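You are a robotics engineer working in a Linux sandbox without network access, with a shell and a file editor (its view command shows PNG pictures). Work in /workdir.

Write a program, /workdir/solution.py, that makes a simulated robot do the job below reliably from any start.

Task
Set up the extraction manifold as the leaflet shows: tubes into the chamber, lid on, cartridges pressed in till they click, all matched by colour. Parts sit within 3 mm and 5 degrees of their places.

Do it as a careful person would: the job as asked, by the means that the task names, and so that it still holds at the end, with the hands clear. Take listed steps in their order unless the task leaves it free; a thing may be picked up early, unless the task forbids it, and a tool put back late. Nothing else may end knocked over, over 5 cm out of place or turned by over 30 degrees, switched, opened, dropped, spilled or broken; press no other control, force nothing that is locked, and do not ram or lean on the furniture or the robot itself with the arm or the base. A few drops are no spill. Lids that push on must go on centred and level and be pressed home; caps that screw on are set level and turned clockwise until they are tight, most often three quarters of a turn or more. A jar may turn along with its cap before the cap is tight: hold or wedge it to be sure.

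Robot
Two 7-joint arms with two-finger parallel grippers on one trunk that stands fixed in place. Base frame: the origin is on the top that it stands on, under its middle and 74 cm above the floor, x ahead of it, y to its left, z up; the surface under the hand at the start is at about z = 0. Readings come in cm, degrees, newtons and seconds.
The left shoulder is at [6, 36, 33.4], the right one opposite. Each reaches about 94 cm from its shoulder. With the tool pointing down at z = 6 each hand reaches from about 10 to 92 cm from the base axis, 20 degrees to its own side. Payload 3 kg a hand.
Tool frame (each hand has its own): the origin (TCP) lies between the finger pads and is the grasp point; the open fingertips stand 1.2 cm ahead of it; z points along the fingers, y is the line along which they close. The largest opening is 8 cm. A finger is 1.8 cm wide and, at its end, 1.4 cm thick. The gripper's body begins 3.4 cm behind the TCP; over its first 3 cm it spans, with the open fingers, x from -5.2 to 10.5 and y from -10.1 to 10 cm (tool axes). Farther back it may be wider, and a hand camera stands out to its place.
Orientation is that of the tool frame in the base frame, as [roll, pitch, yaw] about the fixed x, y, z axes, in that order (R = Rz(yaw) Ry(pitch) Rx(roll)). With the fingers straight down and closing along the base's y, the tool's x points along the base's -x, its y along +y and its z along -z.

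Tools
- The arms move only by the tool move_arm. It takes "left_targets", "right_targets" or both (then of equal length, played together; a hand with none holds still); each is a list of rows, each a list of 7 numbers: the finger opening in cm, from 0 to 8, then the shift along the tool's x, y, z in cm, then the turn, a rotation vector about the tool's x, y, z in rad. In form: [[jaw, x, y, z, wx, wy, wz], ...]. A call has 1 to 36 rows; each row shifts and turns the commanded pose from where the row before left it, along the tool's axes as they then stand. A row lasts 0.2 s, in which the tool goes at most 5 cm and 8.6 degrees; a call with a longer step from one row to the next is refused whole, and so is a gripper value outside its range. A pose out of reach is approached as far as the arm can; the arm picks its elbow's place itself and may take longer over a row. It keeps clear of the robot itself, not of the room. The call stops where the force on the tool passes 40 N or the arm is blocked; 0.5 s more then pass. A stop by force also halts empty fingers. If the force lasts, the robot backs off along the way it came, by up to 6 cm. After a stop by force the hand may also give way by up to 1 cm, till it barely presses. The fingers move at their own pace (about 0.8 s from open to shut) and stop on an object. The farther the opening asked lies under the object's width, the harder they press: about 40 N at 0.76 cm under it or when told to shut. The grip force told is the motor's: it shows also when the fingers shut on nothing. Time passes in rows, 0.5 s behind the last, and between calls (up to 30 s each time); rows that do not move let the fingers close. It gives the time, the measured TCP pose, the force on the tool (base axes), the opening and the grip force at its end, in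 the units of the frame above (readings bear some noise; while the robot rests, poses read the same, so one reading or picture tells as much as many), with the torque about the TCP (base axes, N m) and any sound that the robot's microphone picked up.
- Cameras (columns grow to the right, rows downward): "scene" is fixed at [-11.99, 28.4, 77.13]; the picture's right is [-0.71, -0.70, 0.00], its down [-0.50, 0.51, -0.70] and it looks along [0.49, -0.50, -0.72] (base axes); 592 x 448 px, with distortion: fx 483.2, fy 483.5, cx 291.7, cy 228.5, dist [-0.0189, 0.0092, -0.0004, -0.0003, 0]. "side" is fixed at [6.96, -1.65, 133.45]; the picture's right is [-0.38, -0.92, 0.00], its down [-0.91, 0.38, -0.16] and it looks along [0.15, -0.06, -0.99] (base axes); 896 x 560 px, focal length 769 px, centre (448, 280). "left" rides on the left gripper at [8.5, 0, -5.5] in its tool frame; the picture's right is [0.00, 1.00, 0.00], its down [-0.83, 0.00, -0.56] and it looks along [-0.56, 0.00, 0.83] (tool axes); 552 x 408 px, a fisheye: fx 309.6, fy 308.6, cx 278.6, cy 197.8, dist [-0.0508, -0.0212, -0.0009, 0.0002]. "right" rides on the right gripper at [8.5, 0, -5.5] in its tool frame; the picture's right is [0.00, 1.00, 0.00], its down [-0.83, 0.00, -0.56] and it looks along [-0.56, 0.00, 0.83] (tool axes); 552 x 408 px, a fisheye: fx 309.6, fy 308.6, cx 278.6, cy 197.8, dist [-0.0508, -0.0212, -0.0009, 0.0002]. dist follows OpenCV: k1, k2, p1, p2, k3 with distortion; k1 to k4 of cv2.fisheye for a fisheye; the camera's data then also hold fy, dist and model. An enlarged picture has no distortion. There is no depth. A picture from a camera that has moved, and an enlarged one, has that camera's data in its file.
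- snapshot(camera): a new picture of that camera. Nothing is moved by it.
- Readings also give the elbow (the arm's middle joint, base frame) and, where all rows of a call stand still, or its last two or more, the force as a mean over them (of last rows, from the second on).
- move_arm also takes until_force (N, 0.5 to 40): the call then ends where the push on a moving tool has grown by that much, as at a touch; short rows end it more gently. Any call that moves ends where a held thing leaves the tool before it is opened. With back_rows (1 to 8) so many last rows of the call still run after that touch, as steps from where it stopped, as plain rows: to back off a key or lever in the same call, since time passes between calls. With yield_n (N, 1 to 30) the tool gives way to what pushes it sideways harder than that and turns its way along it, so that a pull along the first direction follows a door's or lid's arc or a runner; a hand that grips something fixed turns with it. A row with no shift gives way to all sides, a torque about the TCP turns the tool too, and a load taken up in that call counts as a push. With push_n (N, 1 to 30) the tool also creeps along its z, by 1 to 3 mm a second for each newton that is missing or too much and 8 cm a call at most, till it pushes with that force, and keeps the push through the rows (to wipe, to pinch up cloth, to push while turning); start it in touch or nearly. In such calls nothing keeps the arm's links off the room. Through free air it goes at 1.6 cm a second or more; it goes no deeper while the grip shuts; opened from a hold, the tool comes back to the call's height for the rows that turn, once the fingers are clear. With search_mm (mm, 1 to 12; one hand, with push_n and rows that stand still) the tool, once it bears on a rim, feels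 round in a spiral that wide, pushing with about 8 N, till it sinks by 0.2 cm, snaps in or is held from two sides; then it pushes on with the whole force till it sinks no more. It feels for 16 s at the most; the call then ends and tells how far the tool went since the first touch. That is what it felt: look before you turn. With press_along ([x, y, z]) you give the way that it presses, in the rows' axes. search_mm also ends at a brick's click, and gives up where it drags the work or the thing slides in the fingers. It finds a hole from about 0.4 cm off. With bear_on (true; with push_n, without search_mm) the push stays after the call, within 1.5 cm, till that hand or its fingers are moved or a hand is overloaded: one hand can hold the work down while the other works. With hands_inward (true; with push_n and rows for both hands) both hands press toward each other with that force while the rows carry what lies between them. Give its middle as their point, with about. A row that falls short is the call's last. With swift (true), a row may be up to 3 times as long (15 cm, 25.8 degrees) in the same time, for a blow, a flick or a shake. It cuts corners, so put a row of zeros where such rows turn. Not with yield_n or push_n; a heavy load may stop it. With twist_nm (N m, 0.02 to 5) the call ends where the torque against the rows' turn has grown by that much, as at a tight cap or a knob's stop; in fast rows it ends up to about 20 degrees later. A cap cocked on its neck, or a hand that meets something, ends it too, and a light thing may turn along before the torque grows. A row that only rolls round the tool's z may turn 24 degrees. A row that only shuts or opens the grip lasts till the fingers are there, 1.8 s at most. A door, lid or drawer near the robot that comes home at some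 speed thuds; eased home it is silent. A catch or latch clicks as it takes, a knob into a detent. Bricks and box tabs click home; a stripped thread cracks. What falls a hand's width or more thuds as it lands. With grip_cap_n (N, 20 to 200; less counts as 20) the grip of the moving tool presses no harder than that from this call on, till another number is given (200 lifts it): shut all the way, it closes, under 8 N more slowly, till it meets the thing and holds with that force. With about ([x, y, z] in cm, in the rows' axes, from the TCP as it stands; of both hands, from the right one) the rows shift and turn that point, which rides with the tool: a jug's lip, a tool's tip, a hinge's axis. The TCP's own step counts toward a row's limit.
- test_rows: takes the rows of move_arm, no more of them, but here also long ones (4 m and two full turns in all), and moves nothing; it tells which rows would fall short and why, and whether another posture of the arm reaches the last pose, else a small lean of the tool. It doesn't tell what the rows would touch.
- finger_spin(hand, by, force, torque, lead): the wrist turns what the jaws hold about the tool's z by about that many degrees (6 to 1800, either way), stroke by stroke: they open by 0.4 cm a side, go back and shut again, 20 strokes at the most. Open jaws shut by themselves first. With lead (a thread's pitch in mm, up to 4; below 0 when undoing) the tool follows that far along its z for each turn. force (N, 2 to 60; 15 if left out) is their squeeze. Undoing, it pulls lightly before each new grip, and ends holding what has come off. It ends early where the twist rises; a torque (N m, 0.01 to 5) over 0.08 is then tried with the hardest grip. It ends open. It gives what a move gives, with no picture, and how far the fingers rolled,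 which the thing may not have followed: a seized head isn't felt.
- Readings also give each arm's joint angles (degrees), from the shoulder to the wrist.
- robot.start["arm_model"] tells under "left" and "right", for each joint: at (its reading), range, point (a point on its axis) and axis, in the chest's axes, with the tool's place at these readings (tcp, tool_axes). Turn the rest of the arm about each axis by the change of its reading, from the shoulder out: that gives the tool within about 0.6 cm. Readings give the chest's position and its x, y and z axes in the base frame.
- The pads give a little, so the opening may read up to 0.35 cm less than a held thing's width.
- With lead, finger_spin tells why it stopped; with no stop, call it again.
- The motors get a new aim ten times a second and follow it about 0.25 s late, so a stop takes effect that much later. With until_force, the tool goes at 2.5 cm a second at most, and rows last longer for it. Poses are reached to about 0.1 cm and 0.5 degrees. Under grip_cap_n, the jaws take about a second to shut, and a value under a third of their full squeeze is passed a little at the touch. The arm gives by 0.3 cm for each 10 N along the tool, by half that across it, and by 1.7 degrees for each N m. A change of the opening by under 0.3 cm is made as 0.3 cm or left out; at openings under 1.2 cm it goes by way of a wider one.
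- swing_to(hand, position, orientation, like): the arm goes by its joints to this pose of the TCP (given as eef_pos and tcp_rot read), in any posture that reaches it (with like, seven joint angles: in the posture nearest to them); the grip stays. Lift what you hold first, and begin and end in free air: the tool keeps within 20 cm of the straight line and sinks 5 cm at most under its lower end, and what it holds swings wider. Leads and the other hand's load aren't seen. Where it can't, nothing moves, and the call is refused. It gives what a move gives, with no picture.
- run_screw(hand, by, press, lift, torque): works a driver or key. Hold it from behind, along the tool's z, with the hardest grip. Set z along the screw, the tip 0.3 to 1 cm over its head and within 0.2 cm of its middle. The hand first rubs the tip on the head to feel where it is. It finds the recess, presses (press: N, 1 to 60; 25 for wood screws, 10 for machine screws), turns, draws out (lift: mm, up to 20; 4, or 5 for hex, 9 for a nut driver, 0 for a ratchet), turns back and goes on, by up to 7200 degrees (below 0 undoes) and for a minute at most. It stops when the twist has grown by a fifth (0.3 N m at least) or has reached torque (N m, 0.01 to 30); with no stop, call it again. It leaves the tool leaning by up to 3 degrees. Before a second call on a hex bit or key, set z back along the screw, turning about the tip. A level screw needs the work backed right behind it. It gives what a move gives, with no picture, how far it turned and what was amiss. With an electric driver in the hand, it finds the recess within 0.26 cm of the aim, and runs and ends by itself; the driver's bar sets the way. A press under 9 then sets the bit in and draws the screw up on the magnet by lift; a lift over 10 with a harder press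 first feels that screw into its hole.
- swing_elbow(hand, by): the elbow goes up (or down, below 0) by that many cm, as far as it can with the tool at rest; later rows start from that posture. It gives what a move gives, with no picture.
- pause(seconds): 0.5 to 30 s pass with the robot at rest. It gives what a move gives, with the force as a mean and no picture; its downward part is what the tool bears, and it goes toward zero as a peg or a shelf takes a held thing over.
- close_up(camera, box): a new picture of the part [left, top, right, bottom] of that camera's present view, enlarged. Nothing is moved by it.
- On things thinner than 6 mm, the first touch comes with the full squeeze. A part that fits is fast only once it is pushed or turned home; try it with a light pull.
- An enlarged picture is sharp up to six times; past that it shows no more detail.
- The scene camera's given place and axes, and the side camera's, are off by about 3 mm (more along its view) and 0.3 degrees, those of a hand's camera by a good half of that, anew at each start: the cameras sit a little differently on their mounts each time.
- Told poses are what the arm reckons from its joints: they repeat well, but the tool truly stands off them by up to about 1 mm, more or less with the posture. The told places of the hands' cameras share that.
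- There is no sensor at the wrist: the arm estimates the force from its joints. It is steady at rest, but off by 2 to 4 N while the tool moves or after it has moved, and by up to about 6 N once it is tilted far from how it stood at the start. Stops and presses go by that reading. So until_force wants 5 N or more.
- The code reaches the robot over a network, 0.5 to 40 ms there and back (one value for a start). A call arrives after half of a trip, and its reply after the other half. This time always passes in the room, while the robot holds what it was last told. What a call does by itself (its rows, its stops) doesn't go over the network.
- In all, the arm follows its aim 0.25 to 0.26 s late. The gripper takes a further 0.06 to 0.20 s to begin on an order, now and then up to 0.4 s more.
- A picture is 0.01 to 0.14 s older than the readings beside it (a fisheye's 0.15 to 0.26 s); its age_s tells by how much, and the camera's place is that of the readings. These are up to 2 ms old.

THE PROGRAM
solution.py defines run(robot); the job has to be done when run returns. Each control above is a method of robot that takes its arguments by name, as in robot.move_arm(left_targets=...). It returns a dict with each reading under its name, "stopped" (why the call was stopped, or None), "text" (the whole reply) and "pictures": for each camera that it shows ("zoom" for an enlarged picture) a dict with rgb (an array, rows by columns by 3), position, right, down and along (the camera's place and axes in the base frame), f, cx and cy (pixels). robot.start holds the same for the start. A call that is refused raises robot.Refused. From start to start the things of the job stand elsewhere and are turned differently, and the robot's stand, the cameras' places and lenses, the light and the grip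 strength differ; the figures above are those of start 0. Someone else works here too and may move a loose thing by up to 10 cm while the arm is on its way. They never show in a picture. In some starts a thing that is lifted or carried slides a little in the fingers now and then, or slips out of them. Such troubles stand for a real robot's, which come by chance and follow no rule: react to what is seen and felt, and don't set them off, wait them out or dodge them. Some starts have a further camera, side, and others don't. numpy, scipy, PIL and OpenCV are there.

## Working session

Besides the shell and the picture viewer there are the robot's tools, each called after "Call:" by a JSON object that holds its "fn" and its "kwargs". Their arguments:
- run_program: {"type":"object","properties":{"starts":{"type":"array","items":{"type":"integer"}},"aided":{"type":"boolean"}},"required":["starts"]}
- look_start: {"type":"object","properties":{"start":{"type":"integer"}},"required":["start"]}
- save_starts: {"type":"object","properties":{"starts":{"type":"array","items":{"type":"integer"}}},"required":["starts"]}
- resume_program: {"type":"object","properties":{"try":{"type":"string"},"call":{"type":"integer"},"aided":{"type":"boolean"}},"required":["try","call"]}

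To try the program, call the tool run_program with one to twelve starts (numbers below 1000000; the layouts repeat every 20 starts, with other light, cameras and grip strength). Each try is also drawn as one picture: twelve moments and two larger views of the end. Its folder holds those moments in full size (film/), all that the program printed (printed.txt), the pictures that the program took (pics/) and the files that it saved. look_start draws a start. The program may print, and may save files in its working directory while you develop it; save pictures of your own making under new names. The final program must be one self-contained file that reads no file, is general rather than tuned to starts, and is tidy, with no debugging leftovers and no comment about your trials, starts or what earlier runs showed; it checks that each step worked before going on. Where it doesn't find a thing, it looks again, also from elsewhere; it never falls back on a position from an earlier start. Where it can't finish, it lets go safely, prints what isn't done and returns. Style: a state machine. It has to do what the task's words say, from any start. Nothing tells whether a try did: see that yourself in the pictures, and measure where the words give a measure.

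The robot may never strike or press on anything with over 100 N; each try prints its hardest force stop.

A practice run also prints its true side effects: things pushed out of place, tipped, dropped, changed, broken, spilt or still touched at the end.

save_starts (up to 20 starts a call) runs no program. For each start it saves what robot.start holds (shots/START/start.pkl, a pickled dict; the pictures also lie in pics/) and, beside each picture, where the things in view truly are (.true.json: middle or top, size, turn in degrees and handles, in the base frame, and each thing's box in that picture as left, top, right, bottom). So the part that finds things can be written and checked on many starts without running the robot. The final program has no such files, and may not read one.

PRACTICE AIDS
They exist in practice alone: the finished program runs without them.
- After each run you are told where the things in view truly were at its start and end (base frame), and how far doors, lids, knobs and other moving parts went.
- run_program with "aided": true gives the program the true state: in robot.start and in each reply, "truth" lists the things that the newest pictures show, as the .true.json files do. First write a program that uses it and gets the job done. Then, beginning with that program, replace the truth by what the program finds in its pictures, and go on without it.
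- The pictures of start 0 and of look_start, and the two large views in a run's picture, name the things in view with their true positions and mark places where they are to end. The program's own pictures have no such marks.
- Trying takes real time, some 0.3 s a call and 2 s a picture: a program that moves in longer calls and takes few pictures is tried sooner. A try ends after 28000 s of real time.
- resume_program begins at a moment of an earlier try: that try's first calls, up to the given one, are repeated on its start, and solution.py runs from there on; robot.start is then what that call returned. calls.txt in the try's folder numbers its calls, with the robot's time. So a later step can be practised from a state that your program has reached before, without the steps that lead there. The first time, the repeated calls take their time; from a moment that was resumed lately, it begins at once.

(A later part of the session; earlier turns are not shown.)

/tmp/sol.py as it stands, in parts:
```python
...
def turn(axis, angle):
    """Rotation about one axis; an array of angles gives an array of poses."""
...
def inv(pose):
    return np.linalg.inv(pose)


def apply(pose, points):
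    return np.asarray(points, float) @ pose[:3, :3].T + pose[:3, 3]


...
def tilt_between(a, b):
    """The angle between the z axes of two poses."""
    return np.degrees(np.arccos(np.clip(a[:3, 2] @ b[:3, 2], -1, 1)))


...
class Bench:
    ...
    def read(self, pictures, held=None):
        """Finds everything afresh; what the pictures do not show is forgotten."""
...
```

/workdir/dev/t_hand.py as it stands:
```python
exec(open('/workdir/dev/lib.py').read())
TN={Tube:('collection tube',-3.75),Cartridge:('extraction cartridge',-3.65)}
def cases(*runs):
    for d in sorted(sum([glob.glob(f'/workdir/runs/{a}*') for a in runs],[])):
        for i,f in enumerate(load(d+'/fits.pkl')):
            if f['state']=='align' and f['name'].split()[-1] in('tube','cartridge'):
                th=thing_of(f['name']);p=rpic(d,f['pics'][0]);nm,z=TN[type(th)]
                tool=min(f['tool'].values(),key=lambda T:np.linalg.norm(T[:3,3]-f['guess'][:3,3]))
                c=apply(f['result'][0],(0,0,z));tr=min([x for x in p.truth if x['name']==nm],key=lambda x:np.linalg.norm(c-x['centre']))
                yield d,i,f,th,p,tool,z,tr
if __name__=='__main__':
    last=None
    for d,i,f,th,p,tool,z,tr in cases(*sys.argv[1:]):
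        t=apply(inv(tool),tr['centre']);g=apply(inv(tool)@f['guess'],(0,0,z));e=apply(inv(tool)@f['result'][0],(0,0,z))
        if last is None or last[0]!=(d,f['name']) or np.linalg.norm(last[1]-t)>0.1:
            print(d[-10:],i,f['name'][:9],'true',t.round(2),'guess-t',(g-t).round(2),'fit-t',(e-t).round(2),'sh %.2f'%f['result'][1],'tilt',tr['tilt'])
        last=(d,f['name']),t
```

```bash
cd /workdir && python3 dev/sum.py 019
```

```text
## 019_start0
PREPARE SWING SURVEY [short L16 0.3/0] 
 yt#34: i (l t0 d0.4 o3.2) f a n h-0.02 c 
 gt#65: i (r t-10 d0.4 o3.2) f a n h0.01 c 
 bt#97: i (r t0 d0.4 o3.2) f a n h-0.01 c 
 rt#128: i (l t0 d0.4 o3.2) f a n h-0.04 c 
 l#163: i (l t-10 d-4.1 o6.6) f a n h-0.01 c 
 bc#197: i (l t0 d1.4 o3.2) f a 
   L322 !! TROUBLE align the left hand does not get where it is needed
    RECOVER a [short L329 0.3/0] n SEARCH [STOP L357] snap c 
 gc#244: i (l t0 d1.4 o3.2) f a n SEARCH [STOP L408] snap c 
 yc#278: i (l t-10 d1.4 o3.2) f a 
   L449 !! TROUBLE align the left hand does not get where it is needed
    RECOVER a [short L457 0.3/0] n snap SEARCH [STOP L486] h0.01 c 
 rc#323: i (r t20 d1.4 o3.2) f [STOP L516] 
   L517 !! TROUBLE fetch the red cartridge slipped out of the fingers
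    RECOVER SURVEY 
 rc#368: i (r t90 d4.8 o2.8) f HAND_OVER a n snap SEARCH [STOP L608] h-0.05 c FINISH [short L625 0.3/0] SWING
 low: SUR.pads=0.92/111@1 INS.tube=0.61/73@17 FET.tube=0.63/111@19 ALI.tube=0.24/14@23 ALI.cham=0.58/71@64 CHE.cham=0.65/237@45 CHE.tube=0.6/87@31 INS.lid=0.96/257@67 FET.lid=0.96/127@68 ALI.lid=0.23/30@78 CHE.lid=0.93/239@83 INS.cart=0.56/82@163 FET.cart=0.46/44@167 ALI.cart=0.24/18@90 CHE.cart=0.83/159@128 INS.tray=0.7/18@165 HAN.cart=0.66/95@170 | 417 real 722
## 019_start10
PREPARE SURVEY [short L15 0.4/1] 
 yt#33: i (l t-10 d0.4 o3.2) f a n h-0.02 c 
 gt#64: i SWING (r t0 d0.4 o3.2) f a n h-0.03 c 
 bt#100: i (r t0 d0.4 o3.2) f a n a n h-0.03 c 
 rt#141: i (r t0 d0.4 o3.2) f a n h-0.02 c 
 l#178: i [short L280 1.0/1] 
   L282 !! TROUBLE inspect the left hand does not get where it is needed
    RECOVER 
 l#184: i [short L292 1.7/2] 
   L294 !! TROUBLE inspect the left hand does not get where it is needed
    RECOVER 
 l#189: i [short L304 0.7/1] 
   L306 !! TROUBLE inspect the left hand does not get where it is needed
    RECOVER SWING 
 l#196: i [short L318 0.7/1] 
   L320 !! TROUBLE inspect the left hand does not get where it is needed
    RECOVER SWING 
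 l#203: i [short L331 0.7/1] 
   L333 !! TROUBLE inspect the left hand does not get where it is needed
    RECOVER 
 l#208: i [short L343 1.4/2] 
   L345 !! TROUBLE inspect the left hand does not get where it is needed
    RECOVER 
 l#214: i (l t-10 d-4.1 o6.6) f [STOP L371] 
   L372 !! TROUBLE fetch the lid slipped out of the fingers
    RECOVER SURVEY [short L387 0.5/0] 
 l#260: i [short L412 3.2/11] 
   L414 !! TROUBLE inspect the left hand does not get where it is needed
    GIVE_UP RECOVER FINISH
 low: SUR.pads=0.96/116@0 INS.tube=0.69/83@17 FET.tube=0.72/128@4 ALI.tube=0.28/17@23 ALI.cham=0.48/59@74 CHE.cham=0.61/226@85 CHE.tube=0.51/74@36 INS.lid=0.92/247@87 FET.lid=0.92/367@89 | 264 real 451
## 019_start5
PREPARE SURVEY SWING 
 yt#34: i [short L41 0.3/0] [short L43 0.5/0] SWING (r t0 d0.4 o3.2) f a n h-0.01 c 
 gt#69: i (r t0 d0.4 o3.2) f a n h-0.05 c 
 bt#103: i (r t0 d0.4 o3.2) f a n h0.22 c 
 rt#135: i (r t0 d0.4 o3.2) f a n h-0.05 c 
 l#166: i (l t0 d-4.0 o6.6) f a n h-0.05 c 
 yc#198: i (l t0 d1.4 o3.2) f a n snap c 
 gc#233: i (l t0 d1.4 o3.2) f a n SEARCH [STOP L396] snap c 
 bc#269: i (r t0 d1.4 o3.2) f [STOP L428] a n snap SEARCH [STOP L451] h-0.14 c 
 rc#302: i (l t75 d5.2 o2.8) f HAND_OVER a n SEARCH snap c FINISH SWING
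 low: SUR.pads=0.96/115@0 INS.tube=0.63/75@17 FET.tube=0.59/107@19 ALI.tube=0.18/12@58 ALI.cham=0.77/127@29 CHE.cham=0.7/257@50 CHE.tube=0.56/81@36 INS.lid=0.96/253@67 FET.lid=0.96/127@68 ALI.lid=0.19/25@73 CHE.lid=0.93/241@79 INS.cart=0.53/81@136 FET.cart=0.48/46@141 ALI.cart=0.18/14@85 CHE.cart=0.8/152@119 INS.tray=0.53/14@138 HAN.cart=0.77/131@146 | 361 real 697
## 019_start8
PREPARE SURVEY [short L15 0.3/0] SWING 
 yt#34: i (r t0 d0.4 o3.2) f a n h-0.02 c 
 rt#69: i (r t0 d0.4 o3.2) f a n h0.01 c 
 bt#101: i (r t0 d0.4 o3.2) f a n h-0.01 c 
 gt#136: i 
   L213 !! TROUBLE inspect the green tube is not where it was
    RECOVER SURVEY 
 gt#170: i [short L252 0.4/0] SWING (r t0 d0.4 o3.2) f a n h-0.03 c 
 l#206: i [short L301 0.3/0] SWING (l t0 d-4.0 o6.6) f a n h-0.04 c 
 bc#242: i (l t0 d1.4 o3.2) f a n snap [STOP L394] c 
 gc#273: i (l t0 d1.4 o3.2) f a n snap c 
 yc#305: i (l t0 d1.4 o3.2) f a 
   L482 !! TROUBLE align the left hand does not get where it is needed
    RECOVER SWING a [short L490 0.3/0] n SEARCH [STOP L506] snap c 
 rc#344: i (l t0 d1.4 o3.2) f a 
   L549 !! TROUBLE align the left hand does not get where it is needed
    RECOVER [short L552 0.4/0] a n c 
   L592 !! TROUBLE check the red cartridge does not sit in its place
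    RECOVER SURVEY 
   L627 !! TROUBLE choose the red cartridge cannot be reached
    RECOVER SURVEY 
   L660 !! TROUBLE choose the red cartridge cannot be reached
    RECOVER SURVEY 
   L694 !! TROUBLE choose the red cartridge cannot be reached
    RECOVER SURVEY SWING 
   L729 !! TROUBLE choose the red cartridge cannot be reached
    RECOVER SURVEY 
   L762 !! TROUBLE choose the red cartridge cannot be reached
    RECOVER SURVEY 
   L795 !! TROUBLE choose the red cartridge cannot be reached
    GIVE_UP RECOVER FINISH
 low: SUR.pads=0.98/117@0 INS.tube=0.14/20@58 FET.tube=0.5/89@61 ALI.tube=0.25/16@8 ALI.cham=0.47/58@54 CHE.cham=0.64/241@55 CHE.tube=0.53/78@73 INS.lid=0.94/248@74 FET.lid=0.94/124@75 ALI.lid=0.27/35@89 CHE.lid=0.91/236@90 INS.cart=0.76/137@106 FET.cart=0.69/65@107 ALI.cart=0.2/15@146 CHE.cart=0.11/22@165 | 549 real 932
```

View /workdir/runs/019_start8/film.png

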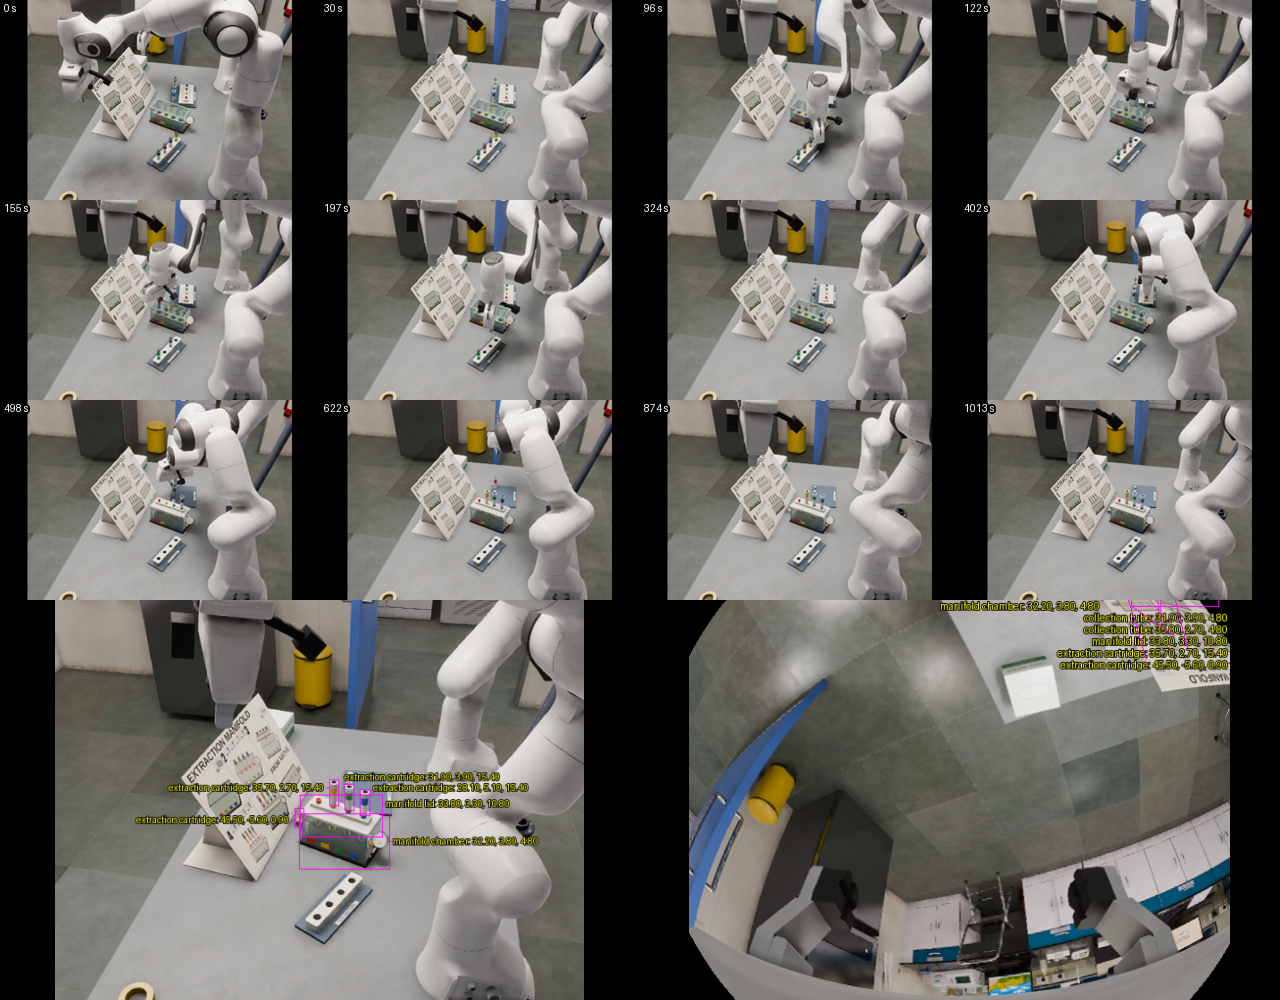

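```bash
cd /workdir && sed -n 530,593p runs/019_start8/log.txt | cut -c1-250; echo; sed -n 380,396p runs/019_start8/log.txt | cut -c1-330; echo ; sed -n 200,214p runs/019_start8/log.txt | cut -c1-250
```

```text
   #351 t626 l  n2  [ 35.39 -26.64  22.24] F [-0.2, 0.8, -0.1] w 3.17   
  POSTURE want [  62.   31.    3.   91.   -2.   58. -189.] got [  36.   37.   36.   90.  -24.   61. -177.] [35.39 -26.64 22.26|z 0.002 -0.005 -1.00|yaw -75.0] off 0.0/0
   #352 t632 l  n24 {'until_force': 9} [ 35.37 -26.68  10.51] F [-0.2, -1.9, -1.0] w 3.17   
  fit142 red cartridge p[354] share 0.87 hits 83 moved 0.03/0.7 [35.42 -26.62 8.32|z 0.003 -0.006 1.00|yaw 0.0] ERR [ 0.01  0.   -0.03] tilt 0.4/0
  fit143 red cartridge p[347, 350, 354] share 0.88 hits 240 moved 0.04/0.7 [35.40 -26.65 8.33|z -0.003 0.004 1.00|yaw 0.0] ERR [ 0.01 -0.06 -0.02] tilt 0.3/0
   #355 t635 l  n8 {'until_force': 9} [ 35.39 -26.67   6.95] F [-0.6, -0.7, -1.2] w 3.17   
   #356 t637 l  n1 {'grip_cap_n': 20} [ 35.39 -26.67   6.96] F [-0.4, -0.9, -1.2] w 1.54   
   #357 t638 l  n1 {'grip_cap_n': 200} [ 35.39 -26.67   6.96] F [-0.4, -0.9, -1.2] w 1.54   
   #358 t639 l  n6  [ 35.42 -26.62   9.98] F [-2.0, -1.2, -0.5] w 1.54   
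   #359 t642 l  n12  [ 35.44 -26.55  27.02] F [-0.8, -0.8, -0.3] w 1.54 q[34,34,39,87,-23,66,-177]  
== CHOOSE red cartridge #359 real 645
== ALIGN red cartridge #359 real 645
   #360 t646 l  n16  [39.65  1.48 26.9 ] F [0.0, -1.0, 0.1] w 1.54 q[12,-8,34,136,6,50,-186]  
  POSTURE want [  41.   -7.    5.  136.    0.   50. -182.] got [  12.   -8.   34.  136.    6.   50. -186.] [39.56 1.43 26.98|z 0.004 0.003 -1.00|yaw -47.6] off 0.1/1
  fit144 red cartridge p[362] share 0.80 hits 64 moved 0.02/1.6 [39.61 1.47 28.26|z 0.014 -0.016 1.00|yaw 132.0] ERR [-0.04  0.02  0.01] tilt 1.2/0
  fit145 red cartridge p[362] share 0.79 hits 64 moved 0.38/1.6 [39.61 1.47 28.25|z 0.013 -0.016 1.00|yaw 132.0] ERR [-0.04  0.03  0.01] tilt 1.2/0
  fit146 red cartridge p[362] share 0.20 hits 15 moved 0.02/0.9 [39.62 1.45 27.46|z -0.013 0.017 1.00|yaw 132.0] ERR [ 0.06 -0.12 -0.79] tilt 1.3/0
  fit147 red cartridge p[362] share 0.29 hits 23 moved 0.04/0.9 [39.61 1.46 27.11|z 0.006 -0.007 1.00|yaw 132.0] ERR [-0.01 -0.02 -1.14] tilt 0.5/0
  fit148 lid p[362] share 0.98 hits 73 moved 0.07/0.2 [33.84 3.20 9.00|z -0.000 0.000 1.00|yaw 162.5] ERR [ 0.04 -0.1   0.  ] tilt 0.0/0
!! TROUBLE align the left hand does not get where it is needed
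== RECOVER red cartridge #362 real 650
   #363 t654 l  n32  [40.71 52.08 64.2 ] F [-1.3, -1.7, -2.2] w 1.54 q[-45,-31,12,105,8,96,-7]  
  POSTURE want [-25. -30.   0. 105.   0.  95.   0.] got [-45. -31.  12. 105.   8.  96.  -7.] [40.95 52.31 63.95|z 0.157 0.073 -0.98|yaw -155.0] off 0.4/0
== CHOOSE red cartridge #363 real 657
== ALIGN red cartridge #363 real 657
   #364 t661 l  n30  [39.43  1.48 27.02] F [-0.8, -0.6, 0.0] w 1.41 q[-13,-12,58,135,13,53,-11]  
  POSTURE want [ 43.  -6.   3. 135.   0.  52.  -2.] got [-13. -12.  58. 135.  13.  53. -11.] [39.52 1.44 26.99|z -0.019 0.018 -1.00|yaw 132.5] off 0.1/0
  fit149 red cartridge p[366] share 0.40 hits 32 moved 0.08/6.4 [39.47 1.46 28.31|z 0.090 -0.101 0.99|yaw -47.7] ERR [ 0.34 -0.38  0.49] tilt 7.7/1
  fit150 red cartridge p[366] share 0.40 hits 33 moved 0.15/9.2 [39.46 1.46 28.14|z 0.121 -0.137 0.98|yaw -47.7] ERR [ 0.22 -0.24  0.35] tilt 10.5/1
  fit151 red cartridge p[366] share 0.48 hits 37 moved 0.18/5.2 [39.45 1.45 27.41|z 0.075 -0.087 0.99|yaw -47.7] ERR [ 0.38 -0.44 -0.41] tilt 6.6/1
  fit152 red cartridge p[366] share 0.66 hits 52 moved 0.11/3.3 [39.44 1.46 27.09|z 0.054 -0.060 1.00|yaw -47.7] ERR [ 0.45 -0.52 -0.75] tilt 4.6/1
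  fit153 lid p[366] share 0.83 hits 56 moved 0.14/0.3 [33.81 3.33 9.00|z 0.000 -0.000 1.00|yaw 162.2] ERR [ 0.01  0.03 -0.  ] tilt 0.0/0
   #367 t666 l  n15 {'until_force': 9} [39.44  1.47 20.28] F [-0.8, -0.8, -0.6] w 1.41   
  fit154 red cartridge p[369] share 0.38 hits 30 moved 0.03/4.7 [39.40 1.54 21.64|z 0.017 -0.019 1.00|yaw -47.6] ERR [ 0.34 -0.39  0.59] tilt 1.5/3
  fit155 red cartridge p[369] share 0.48 hits 40 moved 0.11/8.4 [39.39 1.54 21.37|z 0.061 -0.066 1.00|yaw -47.6] ERR [ 0.17 -0.22  0.34] tilt 5.2/3
  fit156 red cartridge p[369] share 0.50 hits 38 moved 0.15/5.0 [39.40 1.53 20.72|z 0.020 -0.022 1.00|yaw -47.6] ERR [ 0.33 -0.39 -0.33] tilt 1.7/3
  fit157 red cartridge p[369] share 0.70 hits 56 moved 0.04/3.2 [39.39 1.55 20.44|z -0.000 0.001 1.00|yaw -47.6] ERR [ 0.39 -0.46 -0.61] tilt 0.1/3
  fit158 lid p[369] share 0.87 hits 47 moved 0.06/0.2 [33.82 3.28 8.98|z 0.000 0.000 1.00|yaw 162.4] ERR [ 0.02 -0.02 -0.02] tilt 0.0/0
   #370 t668 l  n2 {'until_force': 9} [39.59  1.42 20.21] F [-0.7, -1.2, 0.3] w 1.41   
  fit159 red cartridge p[372] share 0.36 hits 28 moved 0.04/4.8 [39.56 1.49 21.57|z 0.019 -0.020 1.00|yaw -47.6] ERR [ 0.39 -0.34  0.62] tilt 1.6/3
  fit160 red cartridge p[372] share 0.49 hits 41 moved 0.13/8.7 [39.56 1.50 21.34|z 0.064 -0.070 1.00|yaw -47.6] ERR [ 0.22 -0.15  0.4 ] tilt 5.4/3
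  fit161 red cartridge p[372] share 0.48 hits 37 moved 0.15/4.7 [39.57 1.48 20.65|z 0.017 -0.019 1.00|yaw -47.6] ERR [ 0.41 -0.35 -0.3 ] tilt 1.5/3
  fit162 red cartridge p[372] share 0.72 hits 57 moved 0.05/3.3 [39.55 1.50 20.36|z 0.001 -0.002 1.00|yaw -47.6] ERR [ 0.44 -0.4  -0.59] tilt 0.1/3
  fit163 lid p[372] share 0.85 hits 48 moved 0.03/0.0 [33.84 3.29 8.98|z 0.000 0.000 1.00|yaw 162.3] ERR [ 0.04 -0.01 -0.02] tilt 0.0/0
== INSERT red cartridge #372 real 676
  height 1.33
   #373 t673 l  n24 {'until_force': 6} [39.68  1.36 19.18] F [-0.5, -1.4, 0.3] w 1.41  stopped in row 19 (left hand): the force on the tool changed by as much as was asked; the commanded pose now l 
  height 0.28
  height 0.28
   #374 t677 l  n26 {'until_force': 27} [39.92  1.08 19.1 ] F [-1.7, -1.5, -0.1] w 1.41  stopped in row 16 (left hand): the force on the tool changed by as much as was asked; the commanded pose now l 
  height 0.20
   #375 t683 l  n25 {'until_force': 34} [40.28  0.69 18.41] F [2.3, -2.7, 27.8] w 1.41   
   #376 t684 l  n3  [40.09  0.93 18.45] F [1.9, -2.9, 2.7] w 1.41   
   #377 t685 l  n1  [39.98  0.96 18.4 ] F [-1.2, -1.4, -0.4] w 2.81   thud
   #378 t687 l  n8 {'until_force': 9} [40.    0.96 21.91] F [-0.1, -1.1, -0.5] w 2.81   
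== CHECK red cartridge #378 real 701
   #379 t689 l  n10  [44.29 -0.02 24.2 ] F [-0.6, -0.3, -1.5] w 7.96 q[-13,5,56,129,-6,48,-60]  
  POSTURE want [ 35.   3.   8. 129.  -1.  48. -64.] got [-13.   5.  56. 129.  -6.  48. -60.] [44.32 -0.04 24.25|z -0.000 -0.000 -1.00|yaw 72.3] off 0.1/0
   #382 t692 l  n3  [34.89  2.98 24.28] F [0.4, -2.0, -0.7] w 7.96   
  POSTURE want [ 43. -11.   6. 146.   2.  45. -60.] got [ -6. -20.  56. 145.  22.  48. -75.] [34.79 2.99 24.25|z -0.000 -0.000 -1.00|yaw 72.3] off 0.1/0
  fit164 lid p[381, 384] share 0.94 hits 125 moved 0.06/0.1 [33.87 3.28 8.95|z -0.001 0.001 1.00|yaw 162.4] ERR [ 0.07 -0.02 -0.05] tilt 0.1/0
  fit165 red cartridge p[381, 384] share 0.11 hits 22 moved 0.31/1.8 [39.49 1.64 18.77|z -0.029 -0.013 1.00|yaw 162.4] ERR [ 3.9  -1.02 -0.28] tilt 1.8/1
!! TROUBLE check the red cartridge does not sit in its place
== RECOVER red cartridge #384 real 706

  fit96 blue cartridge p[260] share 0.82 hits 67 moved 0.12/1.1 [28.18 5.11 22.29|z -0.010 0.023 1.00|yaw -62.8] ERR [ 0.02 -0.08  0.04] tilt 1.4/0
  fit97 blue cartridge p[260] share 0.62 hits 47 moved 0.44/1.9 [28.16 5.12 22.21|z -0.018 0.034 1.00|yaw -62.8] ERR [ 0.03 -0.11 -0.04] tilt 2.2/0
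  fit98 lid p[260] share 0.92 hits 120 moved 0.07/0.0 [33.89 3.29 8.99|z 0.000 -0.000 1.00|yaw 162.2] ERR [-0.01 -0.01 -0.01] tilt 0.0/0
   #261 t463 l  n12 {'until_force': 9} [28.19  5.13 19.69] F [-1.7, -1.6, -0.6] w 1.43   
  fit99 blue cartridge p[263] share 0.31 hits 24 moved 0.02/3.2 [28.21 5.13 21.15|z 0.068 -0.005 1.00|yaw -3.3] ERR [-0.24  0.05  0.71] tilt 3.9/1
  fit100 blue cartridge p[263] share 0.79 hits 66 moved 0.27/0.2 [28.19 5.12 20.47|z 0.012 0.000 1.00|yaw -3.3] ERR [-0.05  0.02  0.02] tilt 0.7/1
  fit101 blue cartridge p[263] share 0.80 hits 66 moved 0.13/0.2 [28.20 5.12 20.47|z 0.013 0.000 1.00|yaw -3.3] ERR [-0.05  0.02  0.02] tilt 0.8/1
  fit102 blue cartridge p[263] share 0.80 hits 66 moved 0.52/0.2 [28.21 5.12 20.46|z 0.014 -0.000 1.00|yaw -3.3] ERR [-0.04  0.02  0.01] tilt 0.8/1
  fit103 lid p[263] share 0.93 hits 43 moved 0.04/0.2 [33.85 3.30 9.01|z 0.000 -0.000 1.00|yaw 162.5] ERR [-0.05 -0.    0.01] tilt 0.0/0
== INSERT blue cartridge #263 real 453
  height 1.40
   #264 t468 l  n25 {'until_force': 6} [28.2   5.09 18.95] F [-0.4, -0.8, -2.0] w 1.43  stopped in row 15 (left hand): the force on the tool changed by as much as was asked; the commanded pose now l 
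  height 0.63
  height 0.63
   #265 t473 l  n31 {'until_force': 27} [28.2   5.12 18.26] F [-0.9, -1.5, -0.8] w 1.43  stopped in row 21 (left hand): the force on the tool passed its limit at 40 N (the readings are from after the snap
   #266 t474 l  n1  [28.2   5.12 18.25] F [-0.4, -1.8, -1.2] w 2.81   
   #267 t476 l  n8 {'until_force': 9} [28.19  5.08 21.78] F [0.2, -0.7, -0.7] w 2.81   

  POSTURE want [  39.    7.   17.  142.   -4.   32. -194.] got [   0.   12.   54.  141.  -18.   33. -184.] [32.90 3.56 14.80|z -0.000 -0.000 -1.00|yaw 72.5] off 0.1/0
   #134 t229 r  n3  [23.31  6.48 14.79] F [3.4, -1.1, 0.1] w 7.98   
  POSTURE want [  61.    4.    7.  145.   -1.   31. -184.] got [   6.    8.   60.  145.  -14.   32. -175.] [23.37 6.58 14.80|z -0.000 -0.000 -1.00|yaw 72.5] off 0.1/0
  fit55 chamber p[133, 136] share 0.64 hits 241 moved 0.04/0.2 [33.87 3.23 -0.02|z 0.001 0.002 1.00|yaw 162.3] ERR [ 0.01 -0.03 -0.02] tilt 0.1/0
  fit56 blue tube p[133, 136] share 0.59 hits 86 moved 0.13/0.8 [28.19 5.03 8.41|z 0.002 -0.012 1.00|yaw 162.3] ERR [-0.02 -0.03 -0.14] tilt 0.7/0
== CHOOSE blue tube #136 real 240
  pick green tube right tilt 90 depth 4.8 open 2.8 regrip False [58.87 -42.52 2.00|z 0.003 0.036 -1.00|yaw 84.9]
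== INSPECT green tube #136 real 247
   #137 t245 r  n36  [ 61.64 -29.44  28.69] F [2.0, -0.6, -2.1] w 7.98 q[-6,5,12,119,3,56,37]  
   #138 t248 r  n11  [ 63.89 -43.07  15.06] F [1.7, 0.9, -0.1] w 7.98 q[-6,20,-1,120,4,40,85]  
   #141 t250 r  n3  [ 53.88 -42.23  14.82] F [3.3, -0.4, -1.2] w 7.98   
  fit57 green tube p[140, 143] share 0.16 hits 23 moved 0.66/2.8 [58.93 -47.73 1.24|z -0.041 -0.998 -0.04|yaw 85.3] ERR [ 19.58 -45.48  -3.4 ] tilt 92.5/0
  fit58 green tube p[140, 143] share 0.14 hits 20 moved 0.30/3.2 [59.04 -44.71 1.67|z 0.089 0.993 0.07|yaw 85.6] ERR [ 19.2  -49.93  -3.4 ] tilt 85.9/0
!! TROUBLE inspect the green tube is not where it was
== RECOVER green tube #143 real 259
```

```bash
cd /workdir && sed -n 272,373p runs/019_start10/log.txt | cut -c1-260
```

```text
  fit85 chamber p[175, 178] share 0.61 hits 226 moved 0.08/0.1 [34.24 -6.25 -0.07|z -0.001 -0.001 1.00|yaw 87.5] ERR [ 0.02 -0.01 -0.07] tilt 0.1/0
  fit86 red tube p[175, 178] share 0.64 hits 94 moved 0.08/0.9 [33.91 -12.27 8.43|z -0.017 -0.000 1.00|yaw 87.5] ERR [-0.02 -0.07 -0.12] tilt 1.0/0
== CHOOSE red tube #178 real 306
  pick lid left tilt -10 depth -4.1 open 6.6 regrip False [27.42 -29.92 4.84|z 0.174 0.002 -0.98|yaw 1.0]
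== INSPECT lid #178 real 306
   #179 t298 r  n24  [ 40.82 -52.51  63.92] F [-0.1, 0.2, 1.9] w 7.96 q[-7,-31,-11,105,-7,96,6]  
   #180 t306 l  n36  [ 33.9  -31.99  19.  ] F [-0.6, -0.6, 1.7] w 8.0 q[43,47,38,80,-41,64,-77]  
   #181 t308 l  n3  [ 27.53 -34.63  15.4 ] F [1.4, 0.5, 1.6] w 8.0   
  POSTURE want [ 73.  44.   3.  80. -15.  54. -95.] got [ 38.  61.  58.  77. -63.  72. -75.] [26.73 -34.93 14.92|z 0.174 0.002 -0.98|yaw 1.0] off 1.0/1
   #182 t309 l  n3  [ 27.63 -34.56  25.38] F [0.7, 0.8, 2.0] w 8.0   
!! TROUBLE inspect the left hand does not get where it is needed
== RECOVER lid #182 real 314
   #183 t311 l  n4  [ 27.02 -34.57  28.92] F [-0.5, 1.6, 0.9] w 8.0   
   #184 t319 l  n36  [41.03 52.28 63.73] F [2.0, 2.1, 2.4] w 8.0 q[-47,-31,14,105,8,96,-8]  
  POSTURE want [-25. -30.   0. 105.   0.  95.   0.] got [-47. -31.  14. 105.   8.  96.  -8.] [40.95 52.28 63.93|z 0.157 0.073 -0.98|yaw -155.0] off 0.2/0
== CHOOSE lid #184 real 318
  pick lid left tilt -10 depth -4.1 open 6.6 regrip False [27.42 -29.92 4.84|z 0.174 0.002 -0.98|yaw 1.0]
== INSPECT lid #184 real 318
   #185 t327 l  n36  [ 44.27 -25.35  24.89] F [1.0, 2.8, 1.8] w 8.0 q[25,44,48,82,-42,68,-68]  
   #186 t329 l  n6  [ 28.14 -34.5   15.69] F [-0.1, 1.1, 1.0] w 8.0   
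  POSTURE want [ 73.  44.   3.  80. -15.  54. -95.] got [ 42.  55.  48.  77. -52.  67. -78.] [26.73 -34.93 14.92|z 0.174 0.002 -0.98|yaw 1.0] off 1.7/2
   #187 t330 l  n3  [ 28.12 -34.43  25.8 ] F [0.7, 0.1, 2.0] w 8.0   
!! TROUBLE inspect the left hand does not get where it is needed
== RECOVER lid #187 real 324
   #188 t331 l  n4  [ 27.51 -34.45  29.23] F [-0.4, 1.6, 0.5] w 8.0   
   #189 t339 l  n36  [40.76 52.38 63.76] F [-0.5, 0.1, 0.9] w 8.0 q[-29,-30,2,106,2,95,-1]  
== CHOOSE lid #189 real 328
  pick lid left tilt -10 depth -4.1 open 6.6 regrip False [27.42 -29.92 4.84|z 0.174 0.002 -0.98|yaw 1.0]
== INSPECT lid #189 real 328
   #190 t347 l  n36  [ 35.79 -30.47  20.06] F [0.3, 1.5, 3.1] w 8.0 q[39,46,40,81,-41,64,-74]  
   #191 t350 l  n4  [ 27.1  -34.4   15.22] F [-0.7, 1.5, 1.7] w 8.0   
   #192 t351 l swing_elbow n0 {'hand': 'left', 'by': 6.439335434662638} [ 27.1  -34.4   15.22] F [-0.8, 1.5, 1.7] w 8.0 q[36,64,62,78,-67,74,-74]  
  POSTURE want [ 73.  44.   3.  80. -15.  54. -95.] got [ 36.  64.  62.  78. -67.  74. -74.] [26.73 -34.93 14.92|z 0.174 0.002 -0.98|yaw 1.0] off 0.7/1
   #193 t352 l  n3  [ 27.06 -34.39  25.28] F [-0.6, 2.1, 3.9] w 8.0   
!! TROUBLE inspect the left hand does not get where it is needed
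== RECOVER lid #193 real 334
   #194 t353 l  n4  [ 26.45 -34.46  28.69] F [0.8, 2.3, 1.4] w 8.0   
   #195 t360 l  n30  [41.03 52.25 63.91] F [-1.6, 0.5, 2.7] w 8.0 q[-60,-33,21,104,14,97,-13]  
  POSTURE want [-25. -30.   0. 105.   0.  95.   0.] got [-60. -33.  21. 104.  14.  97. -13.] [40.95 52.28 63.93|z 0.157 0.073 -0.98|yaw -155.0] off 0.1/0
   #196 t363 l swing_to n0 {'hand': 'left', 'position': [40.94888653300104, 52.276933434328484, 63.93152563452614], 'orientation': [179.99999999999997, 9.999999999999975, -155.0], 'like': [-25.0, -30.0, 0.0, 105.0, 0.0, 95.0, 0.0]} [40.94 52.23 63.89] F [-0.9,
== CHOOSE lid #196 real 340
  pick lid left tilt -10 depth -4.1 open 6.6 regrip False [27.42 -29.92 4.84|z 0.174 0.002 -0.98|yaw 1.0]
== INSPECT lid #196 real 340
   #197 t371 l  n36  [ 33.43 -31.84  18.87] F [0.6, 1.1, 3.2] w 8.0 q[43,46,37,80,-41,64,-76]  
   #198 t373 l  n3  [ 26.97 -34.5   15.36] F [0.4, 1.0, 2.6] w 8.0   
   #199 t374 l swing_elbow n0 {'hand': 'left', 'by': 6.72113127943453} [ 27.   -34.48  15.36] F [0.6, 1.0, 2.7] w 8.0 q[35,65,64,77,-68,75,-74]  
  POSTURE want [ 73.  44.   3.  80. -15.  54. -95.] got [ 35.  65.  64.  77. -68.  75. -74.] [26.73 -34.93 14.92|z 0.174 0.002 -0.98|yaw 1.0] off 0.7/1
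   #200 t375 l  n3  [ 27.03 -34.44  25.4 ] F [-1.2, 1.0, 1.5] w 8.0   
!! TROUBLE inspect the left hand does not get where it is needed
== RECOVER lid #200 real 347
   #201 t376 l  n4  [ 26.46 -34.46  28.81] F [0.6, 1.6, 3.3] w 8.0   
   #202 t383 l  n30  [40.84 52.22 64.03] F [-1.7, 0.1, 0.6] w 8.0 q[-64,-35,23,105,16,97,-15]  
  POSTURE want [-25. -30.   0. 105.   0.  95.   0.] got [-64. -35.  23. 105.  16.  97. -15.] [40.95 52.28 63.93|z 0.157 0.073 -0.98|yaw -155.0] off 0.2/0
   #203 t386 l swing_to n0 {'hand': 'left', 'position': [40.94888653300104, 52.276933434328484, 63.93152563452614], 'orientation': [179.99999999999997, 9.999999999999975, -155.0], 'like': [-25.0, -30.0, 0.0, 105.0, 0.0, 95.0, 0.0]} [40.91 52.29 63.94] F [0.2, 
== CHOOSE lid #203 real 352
  pick lid left tilt -10 depth -4.1 open 6.6 regrip False [27.42 -29.92 4.84|z 0.174 0.002 -0.98|yaw 1.0]
== INSPECT lid #203 real 353
   #204 t394 l  n36  [ 33.57 -31.78  18.74] F [-0.2, 0.7, 2.7] w 8.0 q[43,47,38,80,-41,64,-77]  
   #205 t396 l  n3  [ 27.22 -34.49  15.16] F [0.2, 1.7, 3.5] w 8.0   
  POSTURE want [ 73.  44.   3.  80. -15.  54. -95.] got [ 37.  63.  60.  77. -65.  73. -74.] [26.73 -34.93 14.92|z 0.174 0.002 -0.98|yaw 1.0] off 0.7/1
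   #206 t397 l  n3  [ 27.32 -34.4   25.21] F [0.6, 0.5, 3.4] w 8.0   
!! TROUBLE inspect the left hand does not get where it is needed
== RECOVER lid #206 real 358
   #207 t398 l  n4  [ 26.66 -34.43  28.62] F [0.8, 1.7, 2.1] w 8.0   
   #208 t405 l  n30  [41.06 52.25 63.98] F [-0.5, 0.7, 2.2] w 8.0 q[-55,-32,18,104,12,96,-11]  
  POSTURE want [-25. -30.   0. 105.   0.  95.   0.] got [-55. -32.  18. 104.  12.  96. -11.] [40.95 52.28 63.93|z 0.157 0.073 -0.98|yaw -155.0] off 0.1/0
== CHOOSE lid #208 real 361
  pick lid left tilt -10 depth -4.1 open 6.6 regrip False [27.42 -29.92 4.84|z 0.174 0.002 -0.98|yaw 1.0]
== INSPECT lid #208 real 361
   #209 t413 l  n36  [ 48.78 -21.25  27.31] F [-0.2, 1.0, 2.3] w 8.0 q[18,42,51,82,-40,70,-65]  
   #210 t415 l  n8  [ 27.92 -34.34  15.35] F [-1.3, -0.8, 2.7] w 8.0 q[41,56,49,77,-54,68,-78]  
  POSTURE want [ 73.  44.   3.  80. -15.  54. -95.] got [ 41.  56.  49.  77. -54.  68. -78.] [26.73 -34.93 14.92|z 0.174 0.002 -0.98|yaw 1.0] off 1.4/2
   #211 t416 l  n3  [ 27.91 -34.26  25.44] F [-0.1, 1.9, 2.8] w 8.0   
!! TROUBLE inspect the left hand does not get where it is needed
== RECOVER lid #211 real 367
   #212 t418 l  n4  [ 27.32 -34.23  28.86] F [0.6, 0.4, 1.6] w 8.0   
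   #213 t426 l  n36  [43.49 50.25 63.25] F [0.6, 1.9, 3.0] w 8.0 q[-32,-28,8,104,2,95,-6]  
   #214 t427 l  n1  [40.95 52.1  64.12] F [-0.6, 0.9, 3.4] w 8.0   
== CHOOSE lid #214 real 371
  pick lid left tilt -10 depth -4.1 open 6.6 regrip False [27.42 -29.92 4.84|z 0.174 0.002 -0.98|yaw 1.0]
== INSPECT lid #214 real 371
   #215 t435 l  n36  [ 35.8  -30.78  20.04] F [0.5, 0.9, 2.1] w 8.0 q[38,47,43,80,-44,66,-74]  
   #216 t438 l  n4  [ 26.71 -34.89  15.02] F [1.2, 1.4, 3.2] w 8.0   
   #217 t439 l swing_elbow n0 {'hand': 'left', 'by': 10.131681361144167} [ 26.72 -34.9   15.01] F [0.2, 0.9, 2.6] w 8.0 q[33,72,73,76,-78,81,-73]  
  POSTURE want [ 73.  44.   3.  80. -15.  54. -95.] got [ 33.  72.  73.  76. -78.  81. -73.] [26.73 -34.93 14.92|z 0.174 0.002 -0.98|yaw 1.0] off 0.1/0
   #220 t441 l  n3  [ 26.54 -24.9   14.92] F [0.3, -0.8, 2.5] w 8.0   
   #221 t443 l swing_elbow n0 {'hand': 'left', 'by': 12.147745284280226} [ 26.54 -24.96  14.93] F [-1.4, 1.2, 1.5] w 8.0 q[49,31,26,107,-32,46,-85]  
  POSTURE want [ 68.  28.   5. 108. -18.  42. -93.] got [ 49.  31.  26. 107. -32.  46. -85.] [26.55 -24.93 14.91|z 0.174 0.002 -0.98|yaw 1.0] off 0.0/0
  fit87 lid p[219, 223] share 0.92 hits 247 moved 0.17/0.1 [27.60 -29.92 0.79|z -0.001 -0.001 1.00|yaw -88.9] ERR [-0.   -0.02 -0.01] tilt 0.1/0
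  pick lid left tilt -10 depth -4.1 open 6.6 regrip False [27.60 -29.93 4.89|z 0.174 0.005 -0.98|yaw 1.0]
== FETCH lid #223 real 380
   #224 t445 l  n2  [ 27.19 -29.92  12.87] F [-1.2, 2.8, 2.8] w 6.59   
  POSTURE want [ 73.  38.   1.  95. -15.  45. -95.] got [ 54.  41.  24.  94. -34.  50. -84.] [27.16 -29.94 12.94|z 0.174 0.005 -0.98|yaw 1.0] off 0.1/0
   #225 t448 l  n10 {'until_force': 9} [ 27.16 -29.94   8.43] F [0.6, 1.5, 1.8] w 6.59   
  fit88 lid p[227] share 0.96 hits 126 moved 0.07/0.0 [27.58 -29.97 0.75|z 0.000 -0.000 1.00|yaw -88.9] ERR [-0.02 -0.07 -0.05] tilt 0.0/0
  fit89 lid p[219, 223, 227] share 0.92 hits 367 moved 0.04/0.1 [27.59 -29.94 0.77|z -0.000 -0.001 1.00|yaw -88.9] ERR [-0.01 -0.04 -0.03] tilt 0.1/0
   #228 t451 l  n9 {'until_force': 9} [ 27.63 -29.94   4.9 ] F [-0.7, -0.7, 3.2] w 6.59   
   #229 t453 l  n1 {'grip_cap_n': 20} [ 27.63 -29.94   4.9 ] F [-0.5, -0.3, 3.1] w 5.38   
   #230 t454 l  n1 {'grip_cap_n': 200} [ 27.63 -29.94   4.9 ] F [-0.5, -0.7, 3.1] w 5.38   
   #231 t456 l  n5  [ 27.63 -29.95   7.88] F [1.6, 0.2, 1.4] w 4.17  stopped in row 5 (left hand): the held thing left the tool; the commanded pose is now the measured one 
!! TROUBLE fetch the lid slipped out of the fingers
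== RECOVER lid #231 real 389
```

```bash
cd /workdir && export OMP_NUM_THREADS=1 && cat > dev/t_slide.py <<'EOF'
exec(open('/workdir/dev/t_hand.py').read().split("if __name__")[0])
last=None
for d,i,f,th,p,tool,z,tr in cases(*sys.argv[1:]):
    t=apply(inv(tool),tr['centre'])
    if last is None or last[0]!=(d,f['name']) or np.linalg.norm(last[1]-t)>0.12:
        print(d[-11:],i,f['pics'],f['name'][:12],'true',t.round(2),'tilt',tr['tilt'],'lean %.0f'%tilt_between(tool,turn('x',180)))
    last=(d,f['name']),t
EOF
python3 dev/t_slide.py 015_start8 019_start8 019_start10 019_start0; sed -n 1,32p runs/019_start8/log.txt | grep -v '#' | cut -c1-150; grep -n -B6 -A3 "slipped" runs/01[459]*/log.txt | grep -E "left the tool|TROUBLE|grip_cap_n': 200|n1  " | cut -c1-200
```

```text
/015_start8 5 [52] yellow tube true [-0.06 -0.01  3.32] tilt 1 lean 0
/015_start8 16 [86] green tube true [-1.22 -0.09  3.21] tilt 0 lean 20
/015_start8 25 [117] red tube true [-0.03 -0.03  3.32] tilt 1 lean 0
/015_start8 40 [159] blue tube true [-0.06  0.07  3.37] tilt 0 lean 0
/015_start8 48 [189] blue tube true [0.06 0.04 3.48] tilt 2 lean 0
/015_start8 60 [239] blue tube true [0.19 0.02 4.15] tilt 1 lean 3
/015_start8 67 [263] blue tube true [0.25 0.06 4.2 ] tilt 2 lean 2
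/015_start8 69 [280] blue tube true [0.2  0.05 4.35] tilt 1 lean 3
/015_start8 73 [301] blue tube true [ 0.2  -0.02  4.56] tilt 0 lean 4
/015_start8 90 [369] green cartri true [0.42 0.03 2.13] tilt 0 lean 10
/019_start0 5 [52] yellow tube true [-0.04  0.05  3.39] tilt 1 lean 0
/019_start0 20 [84] green tube true [-0.66  0.05  3.23] tilt 0 lean 10
/019_start0 35 [115] blue tube true [-0.02  0.06  3.36] tilt 1 lean 0
/019_start0 50 [147] red tube true [-0.17  0.07  3.34] tilt 1 lean 0
/019_start0 87 [216] blue cartrid true [-0.21 -0.05  2.36] tilt 2 lean 1
/019_start0 117 [263] green cartri true [-0.2   0.05  2.15] tilt 0 lean 0
/019_start0 132 [296] yellow cartr true [-0.46 -0.05  2.22] tilt 0 lean 10
/019_start0 137 [302] yellow cartr true [-0.52  0.06  2.27] tilt 1 lean 11
/019_start0 172 [402] red cartridg true [-0.08  0.04  2.21] tilt 0 lean 0
019_start10 5 [51] yellow tube true [-0.68  0.01  3.41] tilt 0 lean 10
019_start10 20 [84] green tube true [-0.12  0.04  3.45] tilt 1 lean 0
019_start10 40 [118] blue tube true [-0.16  0.02  3.28] tilt 1 lean 1
019_start10 50 [128] blue tube true [-0.1  -0.04  3.27] tilt 0 lean 0
019_start10 65 [159] red tube true [-0.13 -0.07  3.37] tilt 1 lean 0
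/019_start8 5 [53] yellow tube true [0.02 0.02 3.36] tilt 0 lean 0
/019_start8 25 [87] red tube true [-0.05 -0.02  3.37] tilt 0 lean 0
/019_start8 40 [119] blue tube true [-0.03  0.02  3.4 ] tilt 0 lean 0
/019_start8 62 [193] green tube true [-0.03  0.02  3.38] tilt 1 lean 1
/019_start8 94 [260] blue cartrid true [-0.01  0.01  2.95] tilt 0 lean 0
/019_start8 109 [291] green cartri true [-0.02 -0.01  2.93] tilt 0 lean 1
/019_start8 124 [324] yellow cartr true [-0.04  0.03  2.12] tilt 0 lean 0
/019_start8 144 [362] red cartridg true [-0.08 -0.01  2.3 ] tilt 0 lean 0
/019_start8 149 [366] red cartridg true [0.9  0.03 2.84] tilt 1 lean 1
  POSTURE want [-25. -30.   0. 105.   0.  95.   0.] got [ -4. -31. -13. 105.  -8.  95.   8.] [40.95 -52.29 63.95|z 0.157 -0.073 -0.98|yaw 155.0] off 0
  POSTURE want [ -14.  -49.   -5.  153.   -4.   75. -106.] got [ 22. -58. -31. 152. -26.  83. -83.] [34.00 -46.00 38.00|z 0.000 0.000 -1.00|yaw -90.0]
  fit0 pads p[7, 8] share 0.98 hits 117 moved 0.16/0.0 [-0.03 -0.01 -0.16|z 0.000 -0.000 1.00|yaw 0.0] 
  POSTURE want [-25. -30.   0. 105.   0.  95.   0.] got [  8. -33. -20. 105. -13.  97.  12.] [40.95 -52.29 63.95|z 0.157 -0.073 -0.98|yaw 155.0] off 0
  POSTURE want [ -14.  -49.   -5.  153.   -4.   75. -106.] got [ 14. -55. -26. 152. -21.  80. -88.] [34.00 46.00 38.00|z 0.000 -0.000 -1.00|yaw 90.0] 
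  fit1 pads p[23, 24] share 0.98 hits 118 moved 0.12/0.0 [-0.05 -0.10 -0.01|z -0.000 -0.001 1.00|yaw -0.0] 
  read [9, 12, 15, 18, 25, 28, 31, 34] 43s
     chamber [33.83 3.37 0.06|z -0.002 -0.003 1.00|yaw 162.3]
     leaflet [47.44 -5.82 0.00|z 0.000 0.000 1.00|yaw -7.0]
     tray [29.69 -20.32 -0.00|z 0.000 -0.001 1.00|yaw -85.6]
     tube holder [31.57 24.03 -0.00|z -0.001 -0.000 1.00|yaw 64.4]
     blue tube [30.58 22.07 8.37|z -0.010 0.034 1.00|yaw 0.0]
     green tube [58.45 -47.28 1.33|z -0.089 -0.995 -0.04|yaw 84.8]
     yellow tube [28.73 18.08 8.36|z 0.025 0.016 1.00|yaw -0.0]
     red tube [32.45 26.04 8.38|z 0.000 0.042 1.00|yaw -0.0]
     lid [28.08 -20.44 0.82|z 0.000 -0.000 1.00|yaw -85.5]
runs/019_start0/log.txt-514-   #338 t605 r  n1 {'grip_cap_n': 200} [ 32.93 -41.06   6.9 ] F [-0.7, -3.3, 1.7] w 1.54   
runs/019_start0/log.txt-516-   #340 t607 r  n12  [ 32.94 -41.08  14.39] F [-0.2, -2.1, 0.7] w 0.0 q[9,-16,-22,165,-6,50,-172] stopped in row 4 (right hand): the held thing left the tool; the commanded
runs/019_start0/log.txt:517:!! TROUBLE fetch the red cartridge slipped out of the fingers
runs/019_start10/log.txt-370-   #230 t454 l  n1 {'grip_cap_n': 200} [ 27.63 -29.94   4.9 ] F [-0.5, -0.7, 3.1] w 5.38   
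runs/019_start10/log.txt-371-   #231 t456 l  n5  [ 27.63 -29.95   7.88] F [1.6, 0.2, 1.4] w 4.17  stopped in row 5 (left hand): the held thing left the tool; the commanded pose is now the measured one
runs/019_start10/log.txt:372:!! TROUBLE fetch the lid slipped out of the fingers
```

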